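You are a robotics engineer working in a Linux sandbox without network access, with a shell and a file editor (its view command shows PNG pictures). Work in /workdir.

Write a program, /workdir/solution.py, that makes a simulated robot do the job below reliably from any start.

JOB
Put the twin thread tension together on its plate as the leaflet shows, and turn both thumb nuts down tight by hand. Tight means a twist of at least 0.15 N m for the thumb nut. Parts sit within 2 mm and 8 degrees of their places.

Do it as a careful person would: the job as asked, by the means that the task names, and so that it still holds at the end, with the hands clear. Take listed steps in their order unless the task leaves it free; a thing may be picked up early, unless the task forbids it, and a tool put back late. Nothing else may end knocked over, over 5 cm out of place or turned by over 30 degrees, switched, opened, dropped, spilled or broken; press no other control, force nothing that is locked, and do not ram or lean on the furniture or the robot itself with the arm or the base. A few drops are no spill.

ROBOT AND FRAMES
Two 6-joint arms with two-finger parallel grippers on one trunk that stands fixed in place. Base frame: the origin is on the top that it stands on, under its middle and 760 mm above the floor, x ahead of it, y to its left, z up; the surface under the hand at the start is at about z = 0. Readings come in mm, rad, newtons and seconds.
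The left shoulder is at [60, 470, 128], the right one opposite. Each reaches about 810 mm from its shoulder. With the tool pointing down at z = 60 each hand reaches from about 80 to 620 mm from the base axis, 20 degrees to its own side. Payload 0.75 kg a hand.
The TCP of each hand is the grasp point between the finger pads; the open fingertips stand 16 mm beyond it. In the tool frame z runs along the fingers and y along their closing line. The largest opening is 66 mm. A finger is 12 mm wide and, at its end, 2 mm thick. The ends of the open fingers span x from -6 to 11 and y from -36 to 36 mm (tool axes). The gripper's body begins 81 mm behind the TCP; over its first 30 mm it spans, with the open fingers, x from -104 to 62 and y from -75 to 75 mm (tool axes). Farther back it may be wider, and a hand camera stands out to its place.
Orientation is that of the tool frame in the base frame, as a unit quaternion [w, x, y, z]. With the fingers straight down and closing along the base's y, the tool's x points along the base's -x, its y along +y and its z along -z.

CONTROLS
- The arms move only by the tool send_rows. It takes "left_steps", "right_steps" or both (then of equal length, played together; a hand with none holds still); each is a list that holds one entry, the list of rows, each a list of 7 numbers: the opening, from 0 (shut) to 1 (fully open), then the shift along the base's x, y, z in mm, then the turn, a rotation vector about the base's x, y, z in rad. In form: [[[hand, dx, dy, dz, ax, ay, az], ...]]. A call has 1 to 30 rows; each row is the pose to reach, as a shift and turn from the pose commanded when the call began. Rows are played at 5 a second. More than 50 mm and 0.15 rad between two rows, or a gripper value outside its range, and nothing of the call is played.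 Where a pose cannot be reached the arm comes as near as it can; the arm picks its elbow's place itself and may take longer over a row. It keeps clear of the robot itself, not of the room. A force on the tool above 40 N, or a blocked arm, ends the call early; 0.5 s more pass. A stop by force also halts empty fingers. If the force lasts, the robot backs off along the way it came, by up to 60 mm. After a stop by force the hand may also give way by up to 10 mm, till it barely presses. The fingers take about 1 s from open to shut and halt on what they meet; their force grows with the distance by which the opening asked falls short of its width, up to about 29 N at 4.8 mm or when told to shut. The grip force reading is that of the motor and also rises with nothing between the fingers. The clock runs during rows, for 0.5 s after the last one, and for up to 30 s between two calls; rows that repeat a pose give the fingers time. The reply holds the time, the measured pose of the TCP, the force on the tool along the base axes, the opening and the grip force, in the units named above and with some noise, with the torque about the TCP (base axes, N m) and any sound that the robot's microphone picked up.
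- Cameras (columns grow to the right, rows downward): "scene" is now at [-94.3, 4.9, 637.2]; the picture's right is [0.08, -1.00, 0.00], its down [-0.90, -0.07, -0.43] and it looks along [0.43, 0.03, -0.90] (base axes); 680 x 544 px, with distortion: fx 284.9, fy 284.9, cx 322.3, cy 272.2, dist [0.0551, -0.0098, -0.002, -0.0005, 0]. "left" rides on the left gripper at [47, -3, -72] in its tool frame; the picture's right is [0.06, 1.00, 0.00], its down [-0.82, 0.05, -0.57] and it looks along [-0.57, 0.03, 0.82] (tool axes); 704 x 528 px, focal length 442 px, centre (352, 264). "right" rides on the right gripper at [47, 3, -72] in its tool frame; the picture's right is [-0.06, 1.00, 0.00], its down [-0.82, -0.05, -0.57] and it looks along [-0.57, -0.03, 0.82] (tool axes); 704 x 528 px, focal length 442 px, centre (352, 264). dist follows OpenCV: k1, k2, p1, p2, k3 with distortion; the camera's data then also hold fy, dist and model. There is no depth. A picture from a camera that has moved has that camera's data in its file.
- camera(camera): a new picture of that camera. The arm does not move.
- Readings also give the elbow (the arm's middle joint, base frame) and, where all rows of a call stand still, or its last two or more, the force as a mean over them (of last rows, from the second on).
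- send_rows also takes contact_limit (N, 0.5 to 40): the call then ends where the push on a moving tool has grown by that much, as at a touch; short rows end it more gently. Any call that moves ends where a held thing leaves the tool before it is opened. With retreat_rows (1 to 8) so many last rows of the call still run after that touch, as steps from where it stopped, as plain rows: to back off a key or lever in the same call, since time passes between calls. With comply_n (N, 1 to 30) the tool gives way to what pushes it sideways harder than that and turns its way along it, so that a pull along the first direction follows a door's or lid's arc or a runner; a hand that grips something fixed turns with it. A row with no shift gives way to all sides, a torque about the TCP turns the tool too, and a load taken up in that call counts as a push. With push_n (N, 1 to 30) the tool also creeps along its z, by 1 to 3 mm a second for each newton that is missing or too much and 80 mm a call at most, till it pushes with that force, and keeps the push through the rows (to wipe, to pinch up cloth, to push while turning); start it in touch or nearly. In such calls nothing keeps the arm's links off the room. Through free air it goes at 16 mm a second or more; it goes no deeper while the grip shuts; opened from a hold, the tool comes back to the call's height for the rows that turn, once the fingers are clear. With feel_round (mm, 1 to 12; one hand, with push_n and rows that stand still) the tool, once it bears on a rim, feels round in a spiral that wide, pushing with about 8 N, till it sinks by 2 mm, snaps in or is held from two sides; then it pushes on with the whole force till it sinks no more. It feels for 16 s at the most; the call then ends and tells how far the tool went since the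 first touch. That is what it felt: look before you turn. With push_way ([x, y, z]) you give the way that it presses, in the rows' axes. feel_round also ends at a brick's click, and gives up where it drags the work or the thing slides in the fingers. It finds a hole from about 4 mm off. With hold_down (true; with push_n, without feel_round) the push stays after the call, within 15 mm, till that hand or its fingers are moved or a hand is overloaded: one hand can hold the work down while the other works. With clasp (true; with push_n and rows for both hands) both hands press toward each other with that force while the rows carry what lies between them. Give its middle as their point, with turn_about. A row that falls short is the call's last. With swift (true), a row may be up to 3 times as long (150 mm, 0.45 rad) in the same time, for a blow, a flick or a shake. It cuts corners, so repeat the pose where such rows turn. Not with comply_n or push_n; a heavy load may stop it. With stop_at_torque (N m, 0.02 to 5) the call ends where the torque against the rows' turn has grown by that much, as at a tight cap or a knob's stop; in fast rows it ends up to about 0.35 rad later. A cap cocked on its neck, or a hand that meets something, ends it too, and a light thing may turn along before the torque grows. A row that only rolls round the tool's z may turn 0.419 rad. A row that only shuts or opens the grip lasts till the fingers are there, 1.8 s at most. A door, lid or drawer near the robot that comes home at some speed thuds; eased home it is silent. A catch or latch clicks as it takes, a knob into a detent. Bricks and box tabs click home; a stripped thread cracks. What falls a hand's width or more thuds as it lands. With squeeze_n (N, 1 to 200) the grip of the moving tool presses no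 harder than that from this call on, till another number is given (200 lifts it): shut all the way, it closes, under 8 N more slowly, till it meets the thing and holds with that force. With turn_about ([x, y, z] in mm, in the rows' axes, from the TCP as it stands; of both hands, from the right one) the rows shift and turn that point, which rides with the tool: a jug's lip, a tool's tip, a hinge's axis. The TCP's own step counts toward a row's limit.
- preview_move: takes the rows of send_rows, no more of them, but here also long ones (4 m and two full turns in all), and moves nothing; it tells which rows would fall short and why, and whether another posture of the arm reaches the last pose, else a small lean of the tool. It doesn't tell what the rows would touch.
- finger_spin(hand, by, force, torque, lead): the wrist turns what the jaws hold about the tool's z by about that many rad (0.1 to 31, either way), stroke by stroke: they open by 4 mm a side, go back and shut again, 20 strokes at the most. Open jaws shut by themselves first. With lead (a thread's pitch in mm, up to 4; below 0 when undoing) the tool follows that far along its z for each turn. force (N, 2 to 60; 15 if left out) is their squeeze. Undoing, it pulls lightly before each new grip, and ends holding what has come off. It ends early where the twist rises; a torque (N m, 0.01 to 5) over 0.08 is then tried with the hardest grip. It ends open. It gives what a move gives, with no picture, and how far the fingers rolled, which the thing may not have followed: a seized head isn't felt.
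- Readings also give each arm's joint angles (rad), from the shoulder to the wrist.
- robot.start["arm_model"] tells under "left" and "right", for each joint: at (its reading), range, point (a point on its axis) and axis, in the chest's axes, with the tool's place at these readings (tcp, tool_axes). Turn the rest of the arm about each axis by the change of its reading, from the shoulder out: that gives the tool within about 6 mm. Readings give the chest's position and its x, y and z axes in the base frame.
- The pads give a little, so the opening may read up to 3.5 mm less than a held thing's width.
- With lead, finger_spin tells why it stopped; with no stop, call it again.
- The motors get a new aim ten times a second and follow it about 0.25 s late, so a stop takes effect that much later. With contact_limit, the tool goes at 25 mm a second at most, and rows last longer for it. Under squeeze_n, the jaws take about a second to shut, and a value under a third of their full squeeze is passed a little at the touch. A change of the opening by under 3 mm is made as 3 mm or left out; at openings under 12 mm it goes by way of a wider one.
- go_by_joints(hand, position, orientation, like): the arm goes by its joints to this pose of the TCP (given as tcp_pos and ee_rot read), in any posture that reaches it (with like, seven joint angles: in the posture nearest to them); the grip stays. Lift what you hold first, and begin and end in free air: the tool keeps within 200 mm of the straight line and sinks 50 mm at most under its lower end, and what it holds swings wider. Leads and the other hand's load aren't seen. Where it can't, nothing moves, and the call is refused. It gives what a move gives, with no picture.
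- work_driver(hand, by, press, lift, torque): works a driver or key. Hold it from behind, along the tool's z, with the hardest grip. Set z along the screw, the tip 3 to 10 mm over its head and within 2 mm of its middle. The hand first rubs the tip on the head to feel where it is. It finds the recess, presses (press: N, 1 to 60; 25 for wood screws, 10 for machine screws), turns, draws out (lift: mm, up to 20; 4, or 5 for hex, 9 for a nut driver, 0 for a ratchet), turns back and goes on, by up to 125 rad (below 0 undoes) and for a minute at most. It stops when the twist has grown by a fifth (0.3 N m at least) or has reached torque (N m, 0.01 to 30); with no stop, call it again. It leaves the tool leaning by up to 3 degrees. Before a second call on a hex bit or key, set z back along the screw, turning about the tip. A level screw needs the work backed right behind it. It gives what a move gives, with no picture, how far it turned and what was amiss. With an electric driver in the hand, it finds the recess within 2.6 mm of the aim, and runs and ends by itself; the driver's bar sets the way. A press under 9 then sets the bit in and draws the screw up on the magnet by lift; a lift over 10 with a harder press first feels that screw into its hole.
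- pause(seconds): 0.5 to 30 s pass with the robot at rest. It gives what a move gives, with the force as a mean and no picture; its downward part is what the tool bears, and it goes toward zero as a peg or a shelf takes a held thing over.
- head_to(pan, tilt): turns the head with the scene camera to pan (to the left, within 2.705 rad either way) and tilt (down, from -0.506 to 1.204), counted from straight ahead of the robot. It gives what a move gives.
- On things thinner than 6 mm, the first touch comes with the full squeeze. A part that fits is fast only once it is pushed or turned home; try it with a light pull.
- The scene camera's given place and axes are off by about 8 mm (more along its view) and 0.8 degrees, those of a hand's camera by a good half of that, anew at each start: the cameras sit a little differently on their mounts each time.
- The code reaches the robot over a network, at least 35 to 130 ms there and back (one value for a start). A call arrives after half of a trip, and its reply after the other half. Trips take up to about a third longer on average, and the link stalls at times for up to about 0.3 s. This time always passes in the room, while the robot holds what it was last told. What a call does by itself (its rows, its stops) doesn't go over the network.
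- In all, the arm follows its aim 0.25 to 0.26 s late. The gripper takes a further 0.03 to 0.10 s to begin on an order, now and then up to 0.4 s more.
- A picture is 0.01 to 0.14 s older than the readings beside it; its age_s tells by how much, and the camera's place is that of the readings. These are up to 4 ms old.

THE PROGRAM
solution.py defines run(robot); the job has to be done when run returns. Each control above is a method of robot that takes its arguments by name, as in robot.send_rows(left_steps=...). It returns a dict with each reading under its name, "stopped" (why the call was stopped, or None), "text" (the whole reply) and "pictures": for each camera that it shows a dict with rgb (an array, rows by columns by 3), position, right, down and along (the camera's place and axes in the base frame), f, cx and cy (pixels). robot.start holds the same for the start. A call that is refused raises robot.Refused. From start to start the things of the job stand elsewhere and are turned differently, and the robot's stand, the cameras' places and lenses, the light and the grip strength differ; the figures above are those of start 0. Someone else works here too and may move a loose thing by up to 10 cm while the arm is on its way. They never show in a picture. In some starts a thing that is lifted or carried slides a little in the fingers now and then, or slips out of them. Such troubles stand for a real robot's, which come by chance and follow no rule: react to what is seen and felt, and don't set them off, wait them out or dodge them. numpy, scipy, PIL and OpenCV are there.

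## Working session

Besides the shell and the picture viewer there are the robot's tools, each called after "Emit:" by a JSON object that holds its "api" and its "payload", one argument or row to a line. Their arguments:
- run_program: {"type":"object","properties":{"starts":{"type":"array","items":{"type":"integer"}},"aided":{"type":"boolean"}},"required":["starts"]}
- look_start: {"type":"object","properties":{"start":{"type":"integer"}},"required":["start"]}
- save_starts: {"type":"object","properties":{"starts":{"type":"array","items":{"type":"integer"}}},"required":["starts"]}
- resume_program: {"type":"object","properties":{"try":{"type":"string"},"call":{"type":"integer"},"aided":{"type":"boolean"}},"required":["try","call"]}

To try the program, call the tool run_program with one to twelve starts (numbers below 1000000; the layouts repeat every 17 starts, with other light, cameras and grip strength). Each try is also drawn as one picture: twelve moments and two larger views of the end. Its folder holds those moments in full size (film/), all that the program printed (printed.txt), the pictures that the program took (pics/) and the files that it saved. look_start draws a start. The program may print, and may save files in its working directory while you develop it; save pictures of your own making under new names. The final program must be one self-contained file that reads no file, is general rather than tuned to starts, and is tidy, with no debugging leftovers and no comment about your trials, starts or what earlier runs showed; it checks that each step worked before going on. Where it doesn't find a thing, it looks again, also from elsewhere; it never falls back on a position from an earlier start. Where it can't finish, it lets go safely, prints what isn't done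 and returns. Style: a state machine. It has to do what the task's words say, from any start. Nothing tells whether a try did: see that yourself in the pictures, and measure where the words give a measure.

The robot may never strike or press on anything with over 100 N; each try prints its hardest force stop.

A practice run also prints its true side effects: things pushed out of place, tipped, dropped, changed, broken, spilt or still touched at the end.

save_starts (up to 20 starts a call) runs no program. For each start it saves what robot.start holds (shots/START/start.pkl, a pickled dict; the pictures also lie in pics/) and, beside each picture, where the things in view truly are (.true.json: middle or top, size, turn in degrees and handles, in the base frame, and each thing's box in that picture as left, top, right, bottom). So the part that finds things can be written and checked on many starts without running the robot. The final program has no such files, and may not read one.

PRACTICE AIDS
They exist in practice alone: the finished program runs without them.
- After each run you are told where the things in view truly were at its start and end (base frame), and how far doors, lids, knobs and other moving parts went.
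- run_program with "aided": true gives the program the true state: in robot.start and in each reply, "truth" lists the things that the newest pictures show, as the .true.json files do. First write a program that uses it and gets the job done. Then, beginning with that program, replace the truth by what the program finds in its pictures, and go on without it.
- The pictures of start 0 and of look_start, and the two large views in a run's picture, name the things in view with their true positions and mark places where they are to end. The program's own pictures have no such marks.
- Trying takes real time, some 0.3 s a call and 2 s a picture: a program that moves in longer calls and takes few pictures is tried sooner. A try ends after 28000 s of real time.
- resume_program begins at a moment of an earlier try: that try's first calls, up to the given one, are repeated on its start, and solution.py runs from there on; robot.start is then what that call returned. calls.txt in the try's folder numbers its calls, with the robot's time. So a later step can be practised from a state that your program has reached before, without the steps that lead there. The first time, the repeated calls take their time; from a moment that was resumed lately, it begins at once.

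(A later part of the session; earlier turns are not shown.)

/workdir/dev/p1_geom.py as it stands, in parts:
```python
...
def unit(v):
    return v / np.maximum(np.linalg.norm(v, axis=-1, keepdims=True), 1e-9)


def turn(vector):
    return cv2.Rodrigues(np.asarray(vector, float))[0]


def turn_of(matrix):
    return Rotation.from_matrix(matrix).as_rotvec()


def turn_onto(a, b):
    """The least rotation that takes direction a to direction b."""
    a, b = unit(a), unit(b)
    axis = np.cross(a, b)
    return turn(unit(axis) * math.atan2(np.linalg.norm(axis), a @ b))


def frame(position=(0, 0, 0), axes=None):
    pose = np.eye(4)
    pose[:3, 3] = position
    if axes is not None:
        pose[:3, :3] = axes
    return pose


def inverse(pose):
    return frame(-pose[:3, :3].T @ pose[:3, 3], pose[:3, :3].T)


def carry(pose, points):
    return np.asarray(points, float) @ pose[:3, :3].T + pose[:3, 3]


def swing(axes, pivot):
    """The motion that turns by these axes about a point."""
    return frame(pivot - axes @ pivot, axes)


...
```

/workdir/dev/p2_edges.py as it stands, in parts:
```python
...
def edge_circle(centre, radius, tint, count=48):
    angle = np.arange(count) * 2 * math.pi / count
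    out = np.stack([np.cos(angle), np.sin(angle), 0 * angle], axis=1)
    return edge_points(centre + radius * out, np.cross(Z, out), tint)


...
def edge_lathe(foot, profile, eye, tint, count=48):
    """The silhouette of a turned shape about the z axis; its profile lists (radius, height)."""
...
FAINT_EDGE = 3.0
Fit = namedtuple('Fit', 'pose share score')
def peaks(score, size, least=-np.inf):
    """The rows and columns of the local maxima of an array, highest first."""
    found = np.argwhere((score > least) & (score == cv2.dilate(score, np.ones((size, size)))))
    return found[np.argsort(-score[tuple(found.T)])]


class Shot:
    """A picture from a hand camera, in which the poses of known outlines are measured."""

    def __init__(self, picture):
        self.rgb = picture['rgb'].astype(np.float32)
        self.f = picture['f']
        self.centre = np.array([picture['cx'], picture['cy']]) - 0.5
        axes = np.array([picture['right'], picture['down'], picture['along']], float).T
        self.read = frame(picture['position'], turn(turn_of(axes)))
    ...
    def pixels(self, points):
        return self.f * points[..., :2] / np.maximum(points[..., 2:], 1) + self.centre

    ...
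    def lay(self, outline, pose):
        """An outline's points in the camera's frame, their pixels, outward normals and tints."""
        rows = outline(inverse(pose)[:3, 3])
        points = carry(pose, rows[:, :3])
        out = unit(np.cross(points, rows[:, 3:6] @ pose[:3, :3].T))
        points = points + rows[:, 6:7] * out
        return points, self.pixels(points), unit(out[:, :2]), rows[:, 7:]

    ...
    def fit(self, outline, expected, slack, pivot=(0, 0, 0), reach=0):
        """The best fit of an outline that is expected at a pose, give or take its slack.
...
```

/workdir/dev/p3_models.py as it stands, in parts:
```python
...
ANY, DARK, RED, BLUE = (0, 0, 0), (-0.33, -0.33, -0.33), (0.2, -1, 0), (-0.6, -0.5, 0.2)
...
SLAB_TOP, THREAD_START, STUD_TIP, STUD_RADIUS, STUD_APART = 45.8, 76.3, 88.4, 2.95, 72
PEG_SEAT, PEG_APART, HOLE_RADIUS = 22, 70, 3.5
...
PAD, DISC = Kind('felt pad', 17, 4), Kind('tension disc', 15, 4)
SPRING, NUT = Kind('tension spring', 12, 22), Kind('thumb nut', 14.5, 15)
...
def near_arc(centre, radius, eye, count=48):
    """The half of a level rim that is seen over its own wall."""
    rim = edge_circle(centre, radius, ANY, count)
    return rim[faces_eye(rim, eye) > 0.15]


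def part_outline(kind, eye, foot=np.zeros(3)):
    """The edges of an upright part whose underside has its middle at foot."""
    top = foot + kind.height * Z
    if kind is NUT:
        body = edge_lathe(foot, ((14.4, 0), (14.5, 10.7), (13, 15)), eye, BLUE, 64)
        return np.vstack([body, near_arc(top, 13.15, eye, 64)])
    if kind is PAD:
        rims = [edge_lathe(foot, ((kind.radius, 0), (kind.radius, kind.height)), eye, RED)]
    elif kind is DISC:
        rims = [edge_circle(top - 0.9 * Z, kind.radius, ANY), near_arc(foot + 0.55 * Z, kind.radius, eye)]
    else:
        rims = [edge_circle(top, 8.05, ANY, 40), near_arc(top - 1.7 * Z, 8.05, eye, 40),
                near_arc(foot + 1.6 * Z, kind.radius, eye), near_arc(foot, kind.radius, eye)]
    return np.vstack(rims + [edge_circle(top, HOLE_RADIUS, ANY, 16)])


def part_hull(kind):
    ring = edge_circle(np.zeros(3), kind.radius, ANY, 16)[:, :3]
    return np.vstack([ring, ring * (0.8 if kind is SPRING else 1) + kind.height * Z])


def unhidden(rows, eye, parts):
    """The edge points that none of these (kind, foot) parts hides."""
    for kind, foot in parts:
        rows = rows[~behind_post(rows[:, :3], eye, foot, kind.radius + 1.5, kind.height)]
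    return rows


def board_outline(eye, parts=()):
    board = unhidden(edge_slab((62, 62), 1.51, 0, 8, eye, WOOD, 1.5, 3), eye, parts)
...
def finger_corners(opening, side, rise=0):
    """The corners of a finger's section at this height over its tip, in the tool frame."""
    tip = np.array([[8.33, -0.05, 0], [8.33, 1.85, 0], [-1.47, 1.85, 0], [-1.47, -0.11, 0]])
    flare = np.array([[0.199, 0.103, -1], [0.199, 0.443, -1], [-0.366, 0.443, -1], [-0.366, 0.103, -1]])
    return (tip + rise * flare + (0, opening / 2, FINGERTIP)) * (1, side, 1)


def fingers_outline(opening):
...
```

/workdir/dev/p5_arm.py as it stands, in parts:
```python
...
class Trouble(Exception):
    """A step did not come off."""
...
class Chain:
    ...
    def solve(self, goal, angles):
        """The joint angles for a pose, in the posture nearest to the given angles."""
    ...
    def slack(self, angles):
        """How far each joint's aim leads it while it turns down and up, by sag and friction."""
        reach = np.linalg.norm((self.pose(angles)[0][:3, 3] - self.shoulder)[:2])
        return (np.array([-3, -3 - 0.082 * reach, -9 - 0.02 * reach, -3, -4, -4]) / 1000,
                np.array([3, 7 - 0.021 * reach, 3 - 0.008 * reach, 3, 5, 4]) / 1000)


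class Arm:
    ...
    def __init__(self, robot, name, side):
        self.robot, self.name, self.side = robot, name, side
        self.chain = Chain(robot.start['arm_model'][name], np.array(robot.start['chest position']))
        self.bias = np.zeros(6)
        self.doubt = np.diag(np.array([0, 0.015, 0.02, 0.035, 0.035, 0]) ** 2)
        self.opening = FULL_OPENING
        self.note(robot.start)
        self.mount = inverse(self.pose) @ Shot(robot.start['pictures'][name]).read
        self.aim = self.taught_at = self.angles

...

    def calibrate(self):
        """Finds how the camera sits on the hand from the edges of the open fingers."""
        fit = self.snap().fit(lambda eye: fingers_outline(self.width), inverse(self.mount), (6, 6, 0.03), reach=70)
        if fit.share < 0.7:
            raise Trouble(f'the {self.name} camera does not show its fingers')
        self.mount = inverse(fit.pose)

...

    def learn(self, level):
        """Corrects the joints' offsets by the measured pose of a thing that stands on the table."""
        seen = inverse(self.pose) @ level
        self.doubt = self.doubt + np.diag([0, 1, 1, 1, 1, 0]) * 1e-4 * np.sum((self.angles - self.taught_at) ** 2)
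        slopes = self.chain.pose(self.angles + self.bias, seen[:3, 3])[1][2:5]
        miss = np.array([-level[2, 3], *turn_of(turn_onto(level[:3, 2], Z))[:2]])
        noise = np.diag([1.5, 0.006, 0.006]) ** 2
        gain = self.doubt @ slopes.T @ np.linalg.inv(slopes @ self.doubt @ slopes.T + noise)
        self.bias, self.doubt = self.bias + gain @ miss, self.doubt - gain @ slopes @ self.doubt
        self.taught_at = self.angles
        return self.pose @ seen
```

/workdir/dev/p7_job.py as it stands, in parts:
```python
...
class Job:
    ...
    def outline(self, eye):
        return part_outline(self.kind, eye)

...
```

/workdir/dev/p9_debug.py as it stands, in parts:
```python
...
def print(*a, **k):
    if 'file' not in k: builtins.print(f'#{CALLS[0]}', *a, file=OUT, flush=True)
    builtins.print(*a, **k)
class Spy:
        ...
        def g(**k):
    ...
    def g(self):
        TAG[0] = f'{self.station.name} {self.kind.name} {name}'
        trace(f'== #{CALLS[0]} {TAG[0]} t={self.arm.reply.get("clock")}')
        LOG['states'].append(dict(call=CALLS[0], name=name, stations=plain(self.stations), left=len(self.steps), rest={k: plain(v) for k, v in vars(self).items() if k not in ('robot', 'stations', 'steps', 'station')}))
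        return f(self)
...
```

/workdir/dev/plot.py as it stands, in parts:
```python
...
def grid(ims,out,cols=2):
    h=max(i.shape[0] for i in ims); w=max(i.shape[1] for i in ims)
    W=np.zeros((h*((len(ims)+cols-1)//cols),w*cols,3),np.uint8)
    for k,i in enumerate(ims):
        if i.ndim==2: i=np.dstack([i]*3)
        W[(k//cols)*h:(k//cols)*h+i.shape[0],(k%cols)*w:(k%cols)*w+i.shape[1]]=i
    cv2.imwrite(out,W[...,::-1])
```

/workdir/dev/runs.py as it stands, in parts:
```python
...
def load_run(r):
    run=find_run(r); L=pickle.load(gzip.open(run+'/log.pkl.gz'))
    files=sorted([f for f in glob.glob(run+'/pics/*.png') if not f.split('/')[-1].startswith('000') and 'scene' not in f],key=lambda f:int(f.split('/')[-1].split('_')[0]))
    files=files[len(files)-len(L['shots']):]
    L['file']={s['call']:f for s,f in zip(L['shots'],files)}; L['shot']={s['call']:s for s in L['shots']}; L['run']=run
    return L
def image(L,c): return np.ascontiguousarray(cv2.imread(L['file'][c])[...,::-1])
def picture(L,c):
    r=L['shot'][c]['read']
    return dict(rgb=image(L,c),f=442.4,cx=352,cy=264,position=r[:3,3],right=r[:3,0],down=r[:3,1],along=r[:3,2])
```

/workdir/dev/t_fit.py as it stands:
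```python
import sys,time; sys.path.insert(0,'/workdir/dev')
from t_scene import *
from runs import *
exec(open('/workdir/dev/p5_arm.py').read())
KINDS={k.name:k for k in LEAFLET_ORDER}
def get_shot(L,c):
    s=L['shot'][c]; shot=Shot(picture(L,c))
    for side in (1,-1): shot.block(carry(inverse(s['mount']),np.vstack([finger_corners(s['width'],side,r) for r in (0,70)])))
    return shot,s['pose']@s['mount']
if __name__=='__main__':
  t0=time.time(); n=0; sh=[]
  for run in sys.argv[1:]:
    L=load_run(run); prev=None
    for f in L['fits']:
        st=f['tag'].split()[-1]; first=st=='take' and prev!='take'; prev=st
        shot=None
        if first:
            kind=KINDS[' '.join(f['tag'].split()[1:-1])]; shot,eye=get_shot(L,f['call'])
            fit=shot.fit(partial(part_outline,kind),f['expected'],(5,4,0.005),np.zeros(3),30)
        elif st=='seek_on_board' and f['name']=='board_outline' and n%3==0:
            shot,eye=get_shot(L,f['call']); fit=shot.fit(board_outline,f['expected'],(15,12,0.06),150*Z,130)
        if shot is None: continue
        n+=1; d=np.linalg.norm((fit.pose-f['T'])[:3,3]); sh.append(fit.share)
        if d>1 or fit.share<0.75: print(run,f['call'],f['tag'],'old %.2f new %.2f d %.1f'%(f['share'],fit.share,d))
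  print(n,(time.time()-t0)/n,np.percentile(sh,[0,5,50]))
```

View /tmp/a.png

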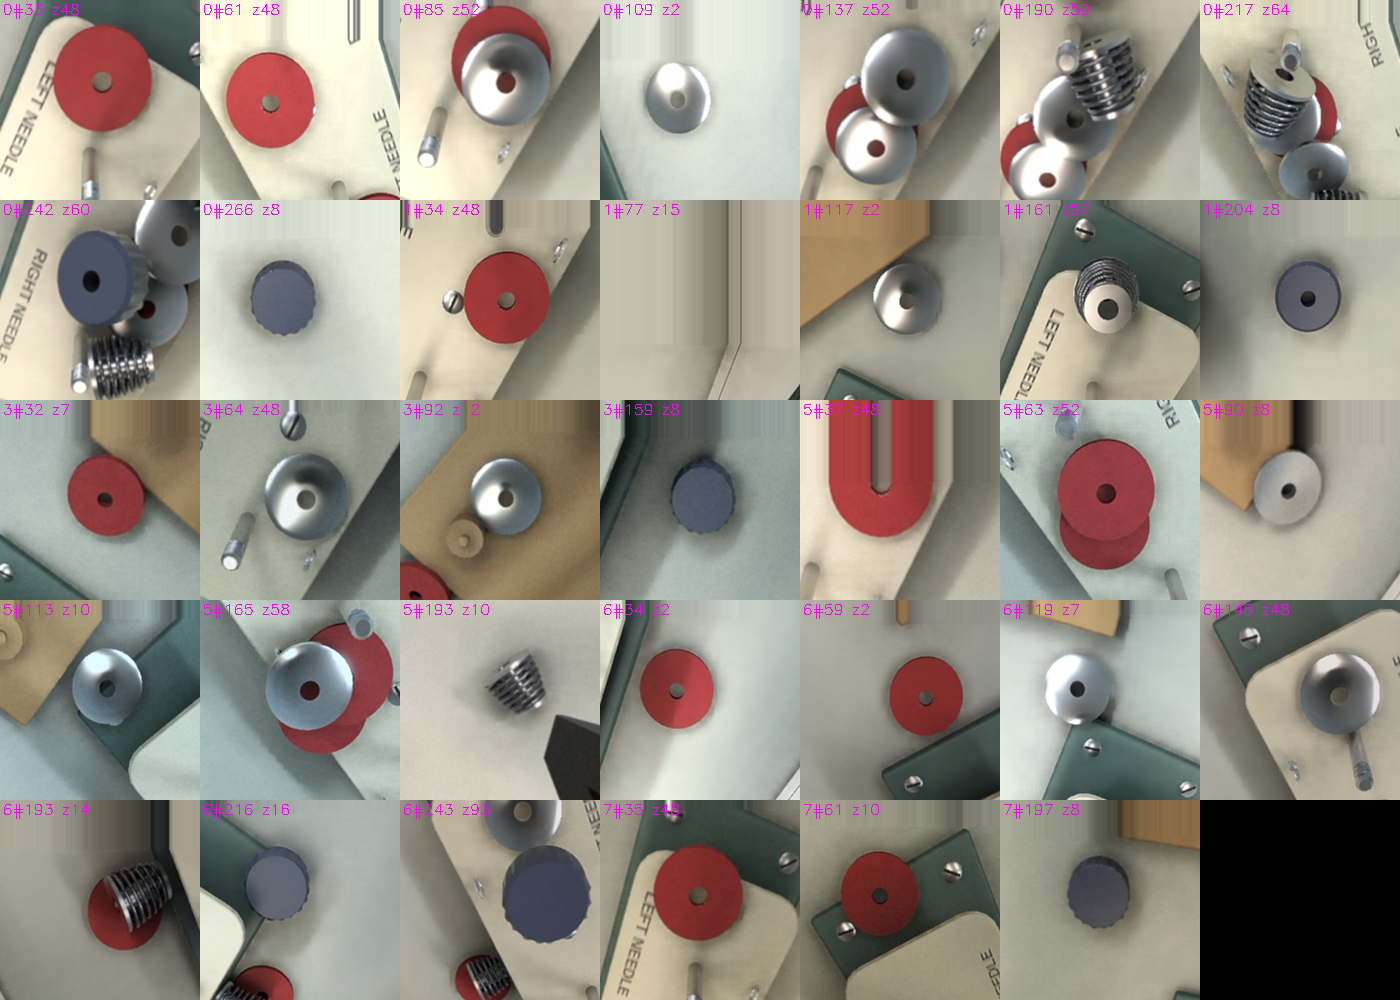

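```bash
cd /workdir; cp dev/p3_models.py dev/old/p3_models_018.py; cp dev/p4_scene.py dev/old/p4_scene_018.py; cp dev/p7_job.py dev/old/p7_job_018.py; cp dev/p2_edges.py dev/old/p2_edges_018.py
python - <<'E'
p='/workdir/dev/p3_models.py'; s=open(p).read()
a=s.index('def part_outline'); b=s.index('def part_hull')
s=s[:a]+'''def part_outline(kind, eye, foot=np.zeros(3)):
    """The edges of a part whose axis runs along z and whose underside has its middle at foot."""
    top = foot + kind.height * Z
    above, below = unit(eye - top)[2] > 0.4, unit(eye - foot)[2] < -0.4
    if kind is NUT:
        rows = [edge_lathe(foot, ((14.4, 0), (14.5, 10.7), (13, 15)), eye, BLUE, 64)]
        rows += [near_arc(top, 13.15, eye, 64)] * int(above)
    elif kind is PAD:
        rows = [edge_lathe(foot, ((kind.radius, 0), (kind.radius, kind.height)), eye, RED)]
    elif kind is DISC:
        rows = [edge_circle(top - 0.9 * Z, kind.radius, ANY), near_arc(foot + 0.55 * Z, kind.radius, eye)]
    elif above:
        rows = [edge_circle(top, 8.05, ANY, 40), near_arc(top - 1.7 * Z, 8.05, eye, 40),
                near_arc(foot + 1.6 * Z, kind.radius, eye), near_arc(foot, kind.radius, eye)]
    else:
        rows = [edge_lathe(foot, ((12, 0), (12, 1.6), (8.05, 20.3), (8.05, 22)), eye, ANY),
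                near_arc(foot, kind.radius, eye), near_arc(top - 1.7 * Z, 8.05, eye, 40)]
    if below or above and kind is not NUT:
        rows.append(edge_circle(top if above else foot, HOLE_RADIUS, ANY, 16))
    return np.vstack(rows)


def attitudes(kind):
    """The ways in which a part may come to rest: upright, on its side or upside down."""
    lying = [turn(Z * k * math.pi / 4) @ turn(Y * math.pi / 2) for k in range(8)]
    return [np.eye(3)] + (lying + [turn(Y * math.pi)] if kind in (SPRING, NUT) else [])


'''+s[b:]
open(p,'w').write(s)
E
cat > dev/t_drop.py <<'E'
import sys; sys.path.insert(0,'/workdir/dev')
from t_fit import *
ims=[]; rng=np.random.default_rng(1)
for r in sorted(glob.glob('/workdir/runs/019_*')):
    L=load_run(r.split('/')[-1])
    for d in L.get('drops',[]):
        kind=KINDS[d['kind']]
        if sys.argv[1:] and kind.name.split()[1] not in sys.argv[1:]: continue
        shot,eye=get_shot(L,d['call']); c=np.array(d['truth']['centre']); t0=time.time()
        u,v=shot.pixels(carry(inverse(eye),c)).astype(int)
        mid=kind.height/2*Z; fits=[]
        for level in (4,SLAB_TOP+4):
            for k,axes in enumerate(attitudes(kind)):
                e=frame(np.array([*(c[:2]+(8,-8)),level])+mid,axes)@frame(-mid)
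                f=shot.fit(partial(part_outline,kind),inverse(eye)@e,(15,15,0.2),mid,80); fits.append((f,k))
        fits.sort(key=lambda f:-f[0].score*f[0].share); f,k=fits[0]; P=eye@f.pose
        print(r[-1],d['call'],kind.name,c,'err',carry(P,mid)-c,'tilt',round(math.degrees(math.acos(P[2,2]))),[(k,round(float(g.share),2),int(g.score),round(math.degrees(math.acos((eye@g.pose)[2,2])))) for g,k in fits[:3]],round(time.time()-t0,1))
        im=cv2.resize(cv2.getRectSubPix(image(L,d['call']),(140,140),(float(u),float(v))),None,fx=2,fy=2,interpolation=cv2.INTER_CUBIC)
        for p in shot.lay(partial(part_outline,kind),f.pose)[1]: cv2.circle(im,tuple(np.round(((p-(u,v)+70)*2-0.5)).astype(int)),1,(0,255,0),-1)
        cv2.putText(im,f"{r[-1]}#{d['call']} z{c[2]:.0f}",(2,14),0,0.5,(255,0,255),1); ims.append(im)
grid(ims,'/tmp/a.png',6)
E
python dev/t_drop.py spring nut
```

```text
0 190 tension spring [245.  61.  59.] err [ -6.96 -25.54  10.62] tilt 171 [(9, 0.78, 77, 171), (9, 0.76, 76, 170), (8, 0.79, 63, 93)] 8.0
0 217 tension spring [244.   7.  64.] err [ 31.43  20.87 -97.2 ] tilt 76 [(2, 0.92, 78, 76), (9, 0.65, 71, 162), (7, 0.71, 62, 89)] 6.8
0 242 thumb nut [226.  20.  60.] err [-30.54 -17.53 -49.81] tilt 87 [(5, 0.89, 50, 87), (5, 0.84, 53, 87), (1, 0.81, 49, 94)] 5.2
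0 266 thumb nut [ 145. -287.    8.] err [ 6.75 -3.94 -1.26] tilt 1 [(0, 0.98, 70, 1), (0, 0.97, 64, 1), (9, 0.82, 68, 178)] 5.1
1 161 tension spring [217.  53.  57.] err [  9.04 -11.32 -54.54] tilt 174 [(9, 0.81, 91, 174), (0, 0.98, 68, 1), (0, 0.97, 65, 3)] 7.2
1 204 thumb nut [98. 14.  8.] err [ 3.72  1.11 -4.06] tilt 168 [(9, 0.95, 82, 168), (9, 0.95, 80, 169), (0, 1.0, 74, 8)] 4.9
3 159 thumb nut [300.  89.   8.] err [ 0.44  1.04 -1.49] tilt 0 [(0, 0.97, 66, 0), (0, 0.91, 68, 0), (9, 0.8, 63, 178)] 4.8
5 193 tension spring [ 120. -176.   10.] err [ -6.08   4.35 -29.64] tilt 169 [(9, 0.81, 84, 169), (3, 0.87, 71, 92), (2, 0.83, 69, 95)] 6.4
6 193 tension spring [281.  53.  14.] err [-16.08  13.68 -39.58] tilt 170 [(9, 0.89, 96, 170), (5, 0.77, 69, 115), (4, 0.78, 68, 67)] 6.6
6 216 thumb nut [266. 117.  16.] err [  9.65 -46.87   5.41] tilt 34 [(0, 0.85, 63, 34), (0, 0.9, 57, 1), (9, 0.8, 59, 158)] 5.0
6 243 thumb nut [230.  -6.  93.] err [-13.93   5.4   -1.68] tilt 1 [(0, 0.95, 70, 1), (9, 0.79, 62, 179), (9, 0.74, 56, 179)] 5.0
7 197 thumb nut [140. 164.   8.] err [-1.28  2.53 -1.79] tilt 1 [(0, 0.99, 74, 1), (0, 1.0, 71, 1), (9, 0.83, 71, 177)] 4.9
```

View /tmp/a.png

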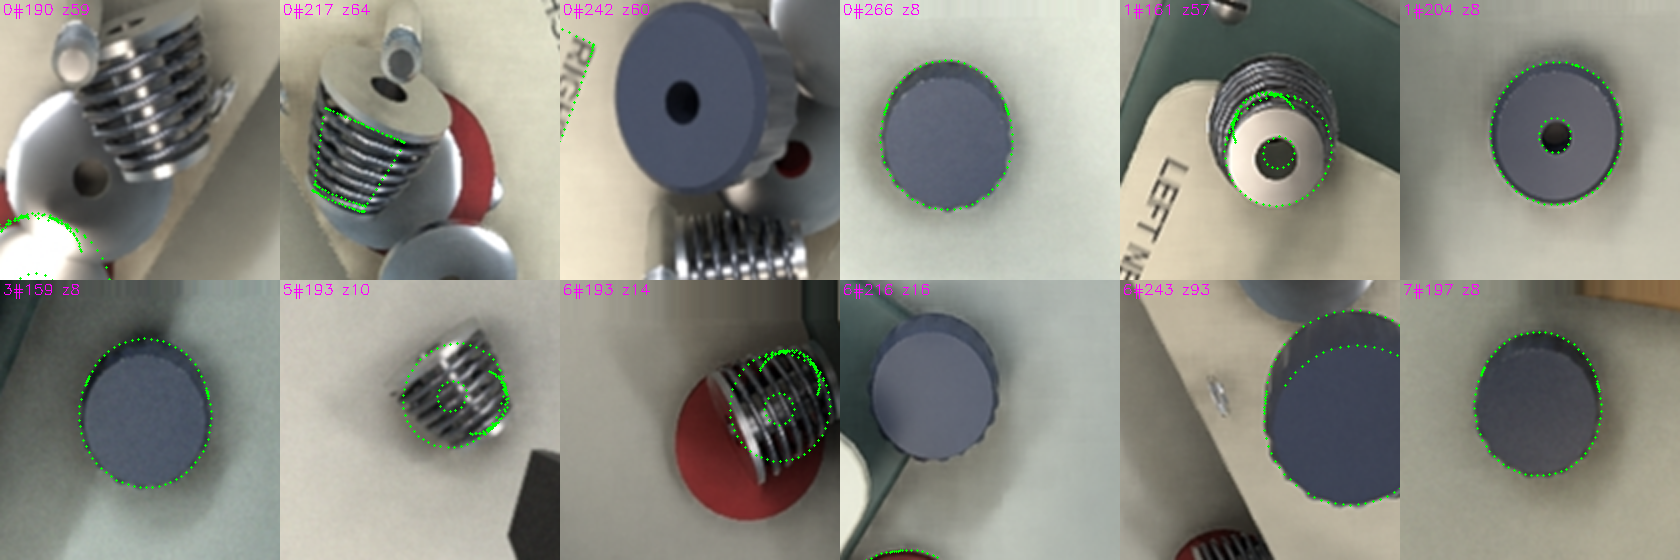

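```bash
cd /workdir; python - <<'E'
p='/workdir/dev/p2_edges.py'; s=open(p).read()
a=s.index('class Shot:')
s=s[:a]+'''def camera_pose(picture):
    axes = np.array([picture['right'], picture['down'], picture['along']], float).T
    return frame(picture['position'], turn(turn_of(axes)))


class Shot:
    """A picture from a hand camera at a given pose, in which known outlines are measured."""

    def __init__(self, picture, camera):
        self.rgb, self.camera, self.f = picture['rgb'].astype(np.float32), camera, picture['f']
        self.centre = np.array([picture['cx'], picture['cy']]) - 0.5
        self.blocked = np.zeros(self.rgb.shape[:2], np.uint8)
        self.gain = 200 / max(np.percentile(self.rgb[::4, ::4, 1], 85), 40)

    def project(self, seen):
        return self.f * seen[:, :2] / np.maximum(seen[:, 2:], 1) + self.centre

    def ray(self, pixel):
        return self.camera[:3, :3] @ (*(pixel - self.centre), self.f)

    def block(self, points, margin=5):
        """Leaves out the region that the hull of these points covers."""
        pixels = self.project(carry(inverse(self.camera), points))
        hull = cv2.convexHull(np.clip(pixels, -4000, 4000).astype(np.int32))
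        cv2.fillConvexPoly(self.blocked, hull, 1)
        cv2.polylines(self.blocked, [hull], True, 1, 2 * margin)

    def clear(self, pixels, border=3):
        height, width = self.blocked.shape
        u, v = np.round(pixels[..., 0]).astype(int), np.round(pixels[..., 1]).astype(int)
        inside = (u >= border) & (u < width - border) & (v >= border) & (v < height - border)
        return inside & (self.blocked[np.clip(v, 0, height - 1), np.clip(u, 0, width - 1)] == 0)

    def colours(self, pixels):
        return cv2.remap(self.rgb, pixels.astype(np.float32), None, cv2.INTER_LINEAR,
                         borderMode=cv2.BORDER_REPLICATE)

    def lay(self, outline, pose):
        """An outline's points in the camera's frame, their pixels, outward normals and tints."""
        pose = inverse(self.camera) @ pose
        rows = outline(inverse(pose)[:3, 3])
        points = carry(pose, rows[:, :3])
        out = unit(np.cross(points, rows[:, 3:6] @ pose[:3, :3].T))
        points = points + rows[:, 6:7] * out
        return points, self.project(points), unit(out[:, :2]), rows[:, 7:]

    def steps(self, pixels, normals, tints, reach):
        """The offset and strength of the best edge along each normal; no tint means any."""
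        along = np.arange(-reach - 1.5, reach + 1.6, 0.5)
        line = pixels[:, None] + along[:, None] * normals[:, None]
        across = normals[:, None, ::-1] * (1.2, -1.2)
        profile = sum(self.colours(line + k * across) for k in (-1, 0, 1)) * self.gain / 3
        drop = profile[:, :-4] - profile[:, 4:]
        strength = np.where(tints.any(axis=1)[:, None], np.einsum('nsc,nc->ns', drop, tints),
                            np.linalg.norm(drop, axis=2) / 1.7)
        before, here, after = strength[:, :-2], strength[:, 1:-1], strength[:, 2:]
        crests = (here >= before) & (here > after) & self.clear(line[:, 3:-3])
        liking = np.sqrt(np.maximum(here, 0)) * crests * np.exp(-0.7 * (along[3:-3] / reach) ** 2)
        best = np.arange(len(pixels)), liking.argmax(axis=1)
        bend = np.minimum(before[best] - 2 * here[best] + after[best], -1e-6)
        offset = along[3:-3][best[1]] + np.clip(0.25 * (before[best] - after[best]) / bend, -0.3, 0.3)
        return offset, np.where(liking[best] > 0, here[best], 0)

    def refine(self, outline, pose, expected, slack, pivot, reaches):
        """Draws an outline from pose onto the nearest edges, held to expected by its slack."""
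        stiffness = np.diag(np.repeat(slack, (2, 1, 3)) ** -2.0)
        for reach in reaches:
            points, pixels, normals, tints = self.lay(outline, pose)
            seen = self.clear(pixels)
            if seen.sum() < 8:
                return Fit(pose, 0.0, 0.0)
            points, pixels, normals = points[seen], pixels[seen], normals[seen]
            offset, strength = self.steps(pixels, normals, tints[seen], reach)
            trust = np.clip((strength - FAINT_EDGE) / 25, 0, 1)
            pull = np.column_stack([normals * self.f, np.sum(normals * (self.centre - pixels), axis=1)])
            pull = pull / points[:, 2:] @ self.camera[:3, :3].T
            slope = np.hstack([pull, np.cross(carry(self.camera, points) - pivot, pull)])
            gone = pose @ inverse(expected)
            gone = np.concatenate([carry(gone, pivot) - pivot, turn_of(gone[:3, :3])])
            step = np.zeros(6)
            for scale in np.geomspace(reach, max(reach / 4, 0.7), 5):
                weight = trust / (1 + ((offset - slope @ step) / scale) ** 2) ** 2
                step = np.linalg.solve(slope.T * weight @ slope + stiffness,
                                       slope.T * weight @ offset - stiffness @ gone)
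            pose = frame(step[:3]) @ swing(turn(step[3:]), pivot) @ pose
        miss = np.abs(offset - slope @ step)
        share = np.mean((miss < 1.2) & (strength > FAINT_EDGE + 2))
        strain = gone @ stiffness @ gone
        return Fit(pose, share * (strain < 40), np.sum(np.sqrt(trust) * np.exp(-miss ** 2)) - 0.2 * strain)

    def fit(self, outline, expected, slack, pivot=(0, 0, 0), reach=0):
        """The best fit of an outline that is expected at a pose, give or take its slack.

        The slack is (mm aside, mm in height, rad about the pivot). With a reach (pixels), the
        outline is also sought that far from where it is expected."""
        dice = np.random.default_rng(0)

        def near(pose, aside, height, twist):
            return [frame(a * (aside, aside, height)) @ pose @ swing(turn(twist * b), pivot)
                    for a, b in [np.zeros((2, 3)), *dice.normal(size=(12, 2, 3))]]

        def refined(starts, reaches):
            return [self.refine(outline, start, expected, slack, carry(expected, pivot), reaches)
                    for start in starts]

        starts = near(expected, *np.multiply(slack, 0.6))
        starts = self.search(outline, starts, reach) if reach else starts
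        fits = refined(starts + [expected], (12, 9, 6, 4, 2.5, 2)) + refined([expected], (3, 2.5, 2))
        best = max(fits, key=lambda fit: fit.score)
        return max(refined(near(best.pose, 0.3, 0.3, 0.5 * slack[2]), (6, 4, 2.5, 2, 2)) + [best],
                   key=lambda fit: fit.score)

    def search(self, outline, poses, reach):
        """Slides the outline at each pose over the picture; returns poses at which it matches."""
        small = cv2.GaussianBlur(cv2.resize(self.rgb, None, fx=0.25, fy=0.25,
                                            interpolation=cv2.INTER_AREA), (0, 0), 0.8)
        span = int(reach / 4)
        slopes = np.stack([cv2.Sobel(small, -1, 1, 0), cv2.Sobel(small, -1, 0, 1)]) * self.gain / 8
        slopes[:, self.blocked[2::4, 2::4] > 0] = 0
        slopes = np.pad(slopes, ((0, 0), (2 * span, 2 * span), (2 * span, 2 * span), (0, 0)))
        ranks = []
        for pose in poses:
            _, pixels, normals, tints = self.lay(outline, pose)
            score = np.zeros((2 * span + 1,) * 2, np.float32)
            cells = np.round((pixels - 1.5) / 4).astype(int) + span
            for (u, v), normal, tint in zip(cells, normals.tolist(), tints.astype(np.float32)):
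                patch = slopes[:, max(v, 0):v + 2 * span + 1, max(u, 0):u + 2 * span + 1]
                if min(u, v) >= 0 and patch.shape[1:3] == score.shape:
                    drop = -normal[0] * patch[0] - normal[1] * patch[1]
                    match = drop @ tint if tint.any() else np.linalg.norm(drop, axis=2) / 1.7
                    score += match / (np.abs(match) + 5)
            middle = np.median(pixels, axis=0)
            ranks.append([])
            for v, u in peaks(score, 5)[:5]:
                shift = turn_onto(self.ray(middle), self.ray(middle + 4 * (np.array([u, v]) - span)))
                ranks[-1].append((score[v, u], swing(shift, self.camera[:3, 3]) @ pose))
        best = sorted((rank[0] for rank in ranks[1:]), key=lambda item: -item[0])[:7]
        return [pose for _, pose in ranks[0] + best]
'''
open(p,'w').write(s)

p='/workdir/dev/p5_arm.py'; s=open(p).read()
s=s.replace("Shot(robot.start['pictures'][name]).read","camera_pose(robot.start['pictures'][name])")
a=s.index('    def calibrate'); b=s.index('    def learn')
s=s[:a]+'''    def picture(self):
        return self.robot.camera(camera=self.name)['pictures'][self.name]

    def calibrate(self):
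        """Finds how the camera sits on the hand from the edges of the open fingers."""
        shot = Shot(self.picture(), self.mount)
        fit = shot.fit(lambda eye: fingers_outline(self.width), np.eye(4), (6, 6, 0.03), reach=70)
        if fit.share < 0.7:
            raise Trouble(f'the {self.name} camera does not show its fingers')
        self.mount = inverse(fit.pose) @ self.mount

    def look(self):
        shot = Shot(self.picture(), self.pose @ self.mount)
        for side in (1, -1):
            shot.block(carry(self.pose, np.vstack([finger_corners(self.width, side, rise) for rise in (0, 70)])))
        return shot

'''+s[b:]
open(p,'w').write(s)

p='/workdir/dev/t_fit.py'; s=open(p).read()
a=s.index('def get_shot'); 
s=s[:a]+'''def get_shot(L,c):
    s=L['shot'][c]; eye=s['pose']@s['mount']; shot=Shot(picture(L,c),eye)
    for side in (1,-1): shot.block(carry(s['pose'],np.vstack([finger_corners(s['width'],side,r) for r in (0,70)])))
    return shot,eye
def pix(shot,p): return shot.project(carry(inverse(shot.camera),np.atleast_2d(p)))
if __name__=='__main__':
  t0=time.time(); n=0; sh=[]
  for run in sys.argv[1:]:
    L=load_run(run); prev=None
    for f in L['fits']:
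        st=f['tag'].split()[-1]; first=st=='take' and prev!='take'; prev=st
        shot=None
        if first:
            kind=KINDS[' '.join(f['tag'].split()[1:-1])]; shot,eye=get_shot(L,f['call'])
            fit=shot.fit(partial(part_outline,kind),eye@f['expected'],(5,4,0.005),np.zeros(3),30)
        elif st=='seek_on_board' and f['name']=='board_outline' and n%3==0:
            shot,eye=get_shot(L,f['call']); fit=shot.fit(board_outline,eye@f['expected'],(15,12,0.06),150*Z,130)
        if shot is None: continue
        n+=1; d=np.linalg.norm((fit.pose-eye@f['T'])[:3,3]); sh.append(fit.share)
        if d>1 or fit.share<0.75: print(run,f['call'],f['tag'],'old %.2f new %.2f d %.1f'%(f['share'],fit.share,d))
  print(n,(time.time()-t0)/n,np.percentile(sh,[0,5,50]))
'''
open(p,'w').write(s)
E
python dev/t_fit.py 018_start17 018_start18 018_start20 018_start21
cat > dev/t_drop.py <<'E'
import sys; sys.path.insert(0,'/workdir/dev')
from t_fit import *
ims=[]; rng=np.random.default_rng(1)
for r in sorted(glob.glob('/workdir/runs/019_*')):
    L=load_run(r.split('/')[-1])
    for d in L.get('drops',[]):
        kind=KINDS[d['kind']]
        if sys.argv[1:] and kind.name.split()[1] not in sys.argv[1:]: continue
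        shot,eye=get_shot(L,d['call']); c=np.array(d['truth']['centre']); t0=time.time()
        u,v=pix(shot,c)[0].astype(int)
        mid=kind.height/2*Z; fits=[]
        for level in (3,SLAB_TOP+3):
            for k,axes in enumerate(attitudes(kind)):
                e=frame(axes=axes)@frame(-mid); e=frame((*(c[:2]+(8,-8)),level-carry(e,part_hull(kind))[:,2].min()))@e
                f=shot.fit(partial(part_outline,kind),e,(15,2,0.2 if kind.height<5 else 0.08),mid,80); fits.append((f,k))
        fits.sort(key=lambda f:-f[0].score*f[0].share); f,k=fits[0]; P=f.pose
        print(r[-1],d['call'],kind.name,c,'err',carry(P,mid)-c,[(k,round(float(g.share),2),int(g.score),round(math.degrees(math.acos((g.pose)[2,2])))) for g,k in fits[:3]],round(time.time()-t0,1))
        im=cv2.resize(cv2.getRectSubPix(image(L,d['call']),(140,140),(float(u),float(v))),None,fx=2,fy=2,interpolation=cv2.INTER_CUBIC)
        for p in shot.lay(partial(part_outline,kind),f.pose)[1]: cv2.circle(im,tuple(np.round(((p-(u,v)+70)*2-0.5)).astype(int)),1,(0,255,0),-1)
        cv2.putText(im,f"{r[-1]}#{d['call']} z{c[2]:.0f}",(2,14),0,0.5,(255,0,255),1); ims.append(im)
grid(ims,'/tmp/a.png',6)
E
python dev/t_drop.py
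```

```text
55 0.20306450670415704 [0.82 0.83 0.92]
0 33 felt pad [221.  92.  48.] err [-2.22  5.78 -1.33] [(0, 1.0, 55, 2), (0, 0.34, 14, 17)] 0.3
0 61 felt pad [241.  22.  48.] err [10.82 -4.01  0.08] [(0, 1.0, 59, 2), (0, 0.31, 12, 53)] 0.3
0 85 tension disc [245.  17.  52.] err [-1.31  6.21 -0.5 ] [(0, 0.93, 53, 2), (0, 0.55, 31, 42)] 0.4
0 109 tension disc [150.  20.   2.] err [ 9.86 -3.39  2.42] [(0, 0.95, 55, 2), (0, 0.59, 23, 34)] 0.4
0 137 tension disc [243.  42.  52.] err [ -0.23 -18.9   -1.16] [(0, 0.79, 48, 3), (0, 0.61, 26, 20)] 0.4
0 190 tension spring [245.  61.  59.] err [ -0.93 -10.23 -45.1 ] [(9, 0.71, 73, 174), (9, 0.68, 68, 172), (4, 0.75, 59, 90)] 5.9
0 217 tension spring [244.   7.  64.] err [ 15.04  16.99 -48.26] [(7, 0.75, 62, 89), (2, 0.68, 61, 98), (1, 0.69, 57, 97)] 5.8
0 242 thumb nut [226.  20.  60.] err [-29.51 -16.03 -40.45] [(5, 0.82, 52, 88), (1, 0.74, 42, 93), (4, 0.6, 42, 83)] 4.4
0 266 thumb nut [ 145. -287.    8.] err [ 6.54 -4.16  0.33] [(0, 0.97, 64, 1), (9, 0.8, 61, 177), (6, 0.47, 24, 69)] 4.4
1 34 felt pad [248.  -9.  48.] err [ 2.26  0.58 -1.72] [(0, 0.98, 58, 1), (0, 0.34, 17, 23)] 0.3
1 77 tension disc [378. -55.  15.] err [50.16 -9.27 37.47] [(0, 0.63, 31, 40), (0, 0.43, 17, 9)] 0.4
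1 117 tension disc [205. 118.   2.] err [2.3  1.62 1.79] [(0, 0.92, 48, 3), (0, 0.43, 26, 23)] 0.4
1 161 tension spring [217.  53.  57.] err [  7.76  -8.49 -43.38] [(9, 0.83, 87, 171), (0, 0.94, 70, 1), (1, 0.73, 71, 91)] 5.9
1 204 thumb nut [98. 14.  8.] err [ 3.19  1.49 -2.31] [(9, 0.95, 80, 171), (0, 1.0, 72, 8), (2, 0.54, 24, 89)] 4.5
3 32 felt pad [220. 219.   7.] err [ 1.54  1.9  -1.5 ] [(0, 0.97, 55, 20), (0, 0.44, 18, 38)] 0.3
3 64 tension disc [245.  62.  48.] err [2.76 1.81 1.99] [(0, 0.65, 39, 23), (0, 0.69, 30, 0)] 0.4
3 92 tension disc [219. 282.  12.] err [ 1.17  2.01 -2.84] [(0, 0.94, 48, 2), (0, 0.67, 39, 25)] 0.4
3 159 thumb nut [300.  89.   8.] err [ 0.42  1.1  -0.8 ] [(0, 0.96, 59, 1), (9, 0.78, 52, 176), (5, 0.71, 46, 86)] 4.2
5 37 felt pad [292. -67.  48.] err [-8.51  3.26  1.19] [(0, 1.0, 26, 12), (0, 0.44, 16, 23)] 0.3
5 63 felt pad [284. -78.  52.] err [-3.15 -1.08 -1.2 ] [(0, 0.75, 46, 2), (0, 0.38, 15, 51)] 0.3
5 90 tension disc [370. 123.   8.] err [-7.15  1.19 -1.28] [(0, 0.95, 58, 25), (0, 0.36, 18, 35)] 0.3
5 113 tension disc [ 302. -164.   10.] err [-5.36 -1.86 -1.39] [(0, 0.94, 52, 3), (0, 0.51, 27, 22)] 0.3
5 165 tension disc [304. -94.  58.] err [-4.46 -0.82 -2.54] [(0, 0.96, 59, 7), (0, 0.61, 30, 27)] 0.3
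5 193 tension spring [ 120. -176.   10.] err [-7.53  5.62  3.95] [(9, 0.7, 74, 169), (8, 0.79, 54, 85), (9, 0.65, 56, 166)] 5.2
6 34 felt pad [291.  60.   2.] err [-11.65  -0.59  -1.16] [(0, 1.0, 57, 6), (0, 0.44, 18, 41)] 0.3
6 59 felt pad [233. -86.   2.] err [-11.13   4.52  -0.2 ] [(0, 1.0, 57, 5), (0, 0.36, 18, 29)] 0.3
6 119 tension disc [186. 135.   7.] err [-11.26  -0.19  -2.05] [(0, 0.89, 42, 14), (0, 0.49, 24, 31)] 0.3
6 145 tension disc [229. -25.  48.] err [-14.23   4.19   0.24] [(0, 0.87, 55, 3), (0, 0.55, 21, 13)] 0.3
6 193 tension spring [281.  53.  14.] err [-16.39   4.7    0.52] [(9, 0.78, 83, 171), (9, 0.85, 72, 168), (1, 0.75, 64, 68)] 5.2
6 216 thumb nut [266. 117.  16.] err [-11.97  -1.07  -2.84] [(0, 0.83, 54, 1), (1, 0.73, 49, 86), (9, 0.73, 49, 164)] 3.9
6 243 thumb nut [230.  -6.  93.] err [ 32.16  45.01 -75.73] [(5, 0.64, 40, 103), (1, 0.58, 37, 78), (5, 0.58, 36, 102)] 3.9
7 35 felt pad [220.  95.  48.] err [-1.3   0.74 -2.07] [(0, 1.0, 54, 2), (0, 0.42, 17, 25)] 0.3
7 61 felt pad [235. -60.  10.] err [ 7.38 -6.03 -2.62] [(0, 0.98, 52, 3), (0, 0.5, 24, 36)] 0.3
7 197 thumb nut [140. 164.   8.] err [-1.37  2.78 -0.2 ] [(0, 1.0, 65, 1), (9, 0.78, 61, 176), (5, 0.54, 35, 103)] 4.0
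```

```bash
cd /workdir; python - <<'E'
p='/workdir/dev/p2_edges.py'; s=open(p).read()
a=s.index('    def block('); b=s.index('    def clear(')
s=s[:a]+'''    def region(self, points, margin=1):
        """The mask of what the hull of these points covers, with a margin in pixels."""
        pixels = self.project(carry(inverse(self.camera), points))
        hull = cv2.convexHull(np.clip(pixels, -4000, 4000).astype(np.int32))
        mask = cv2.fillConvexPoly(np.zeros(self.blocked.shape, np.uint8), hull, 1)
        return cv2.polylines(mask, [hull], True, 1, 2 * margin) > 0

    def block(self, points):
        """Leaves what the hull of these points covers out of all fits."""
        self.blocked |= self.region(points, 5)

    def grain(self, mask):
        """The share of a region that is finely textured."""
        swings = cv2.morphologyEx(self.rgb[..., 1] * self.gain, cv2.MORPH_GRADIENT, np.ones((5, 5)))
        return np.sum(swings[mask] > 45) / max(mask.sum(), 1)

'''+s[b:]
s=s.replace("self.blocked = np.zeros(self.rgb.shape[:2], np.uint8)","self.blocked = np.zeros(self.rgb.shape[:2], bool)")
s=s.replace("(self.blocked[np.clip(v, 0, height - 1), np.clip(u, 0, width - 1)] == 0)","~self.blocked[np.clip(v, 0, height - 1), np.clip(u, 0, width - 1)]")
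s=s.replace("self.blocked[2::4, 2::4] > 0]","self.blocked[2::4, 2::4]]")
open(p,'w').write(s)
p='/workdir/dev/p3_models.py'; s=open(p).read()
s=s.replace("ring * (0.8 if kind is SPRING else 1)","ring * (0.7 if kind is SPRING else 1)")
s=s.replace('''def unhidden(''','''def coil_match(shot, pose):
    """How well the textured patch in a picture matches the coils of a spring at this pose."""
    hull = carry(pose, part_hull(SPRING))
    nearer_end = min(np.split(hull, 2), key=lambda ring: np.linalg.norm(ring.mean(axis=0) - shot.camera[:3, 3]))
    coils = shot.region(hull) & ~shot.region(nearer_end)
    return shot.grain(coils) - shot.grain(shot.region(hull, 12) & ~coils)


def unhidden(''')
open(p,'w').write(s)
E
sed -i 's/fits.sort(key=lambda f:-f\[0\].score\*f\[0\].share)/W=lambda g: coil_match(shot,g.pose) if kind is SPRING else 1; fits.sort(key=lambda f:-f[0].score*f[0].share*W(f[0])**2)/; s/int(g.score),round/int(g.score),round(float(W(g)),2),round/' dev/t_drop.py; python dev/t_drop.py spring
```

```text
0 190 tension spring [245.  61.  59.] err [ -6.04 -27.08   6.91] [(9, 0.68, 68, 0.59, 172), (8, 0.69, 57, 0.57, 92), (9, 0.71, 73, 0.43, 174)] 5.2
0 217 tension spring [244.   7.  64.] err [ 20.11   7.57 -50.08] [(2, 0.68, 61, 0.64, 98), (1, 0.69, 57, 0.42, 97), (5, 0.68, 56, 0.43, 95)] 5.2
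1 161 tension spring [217.  53.  57.] err [ 2.28  1.16 -0.89] [(0, 0.94, 70, 0.67, 1), (9, 0.66, 74, 0.67, 172), (9, 0.83, 87, 0.46, 171)] 5.1
5 193 tension spring [ 120. -176.   10.] err [-9.66  3.13  5.19] [(2, 0.69, 52, 0.74, 102), (9, 0.7, 74, 0.6, 169), (9, 0.65, 56, 0.63, 166)] 5.3
6 193 tension spring [281.  53.  14.] err [-16.39   4.7    0.52] [(9, 0.78, 83, 0.39, 171), (0, 0.57, 37, 0.46, 13), (7, 0.48, 38, 0.32, 83)] 5.7
```

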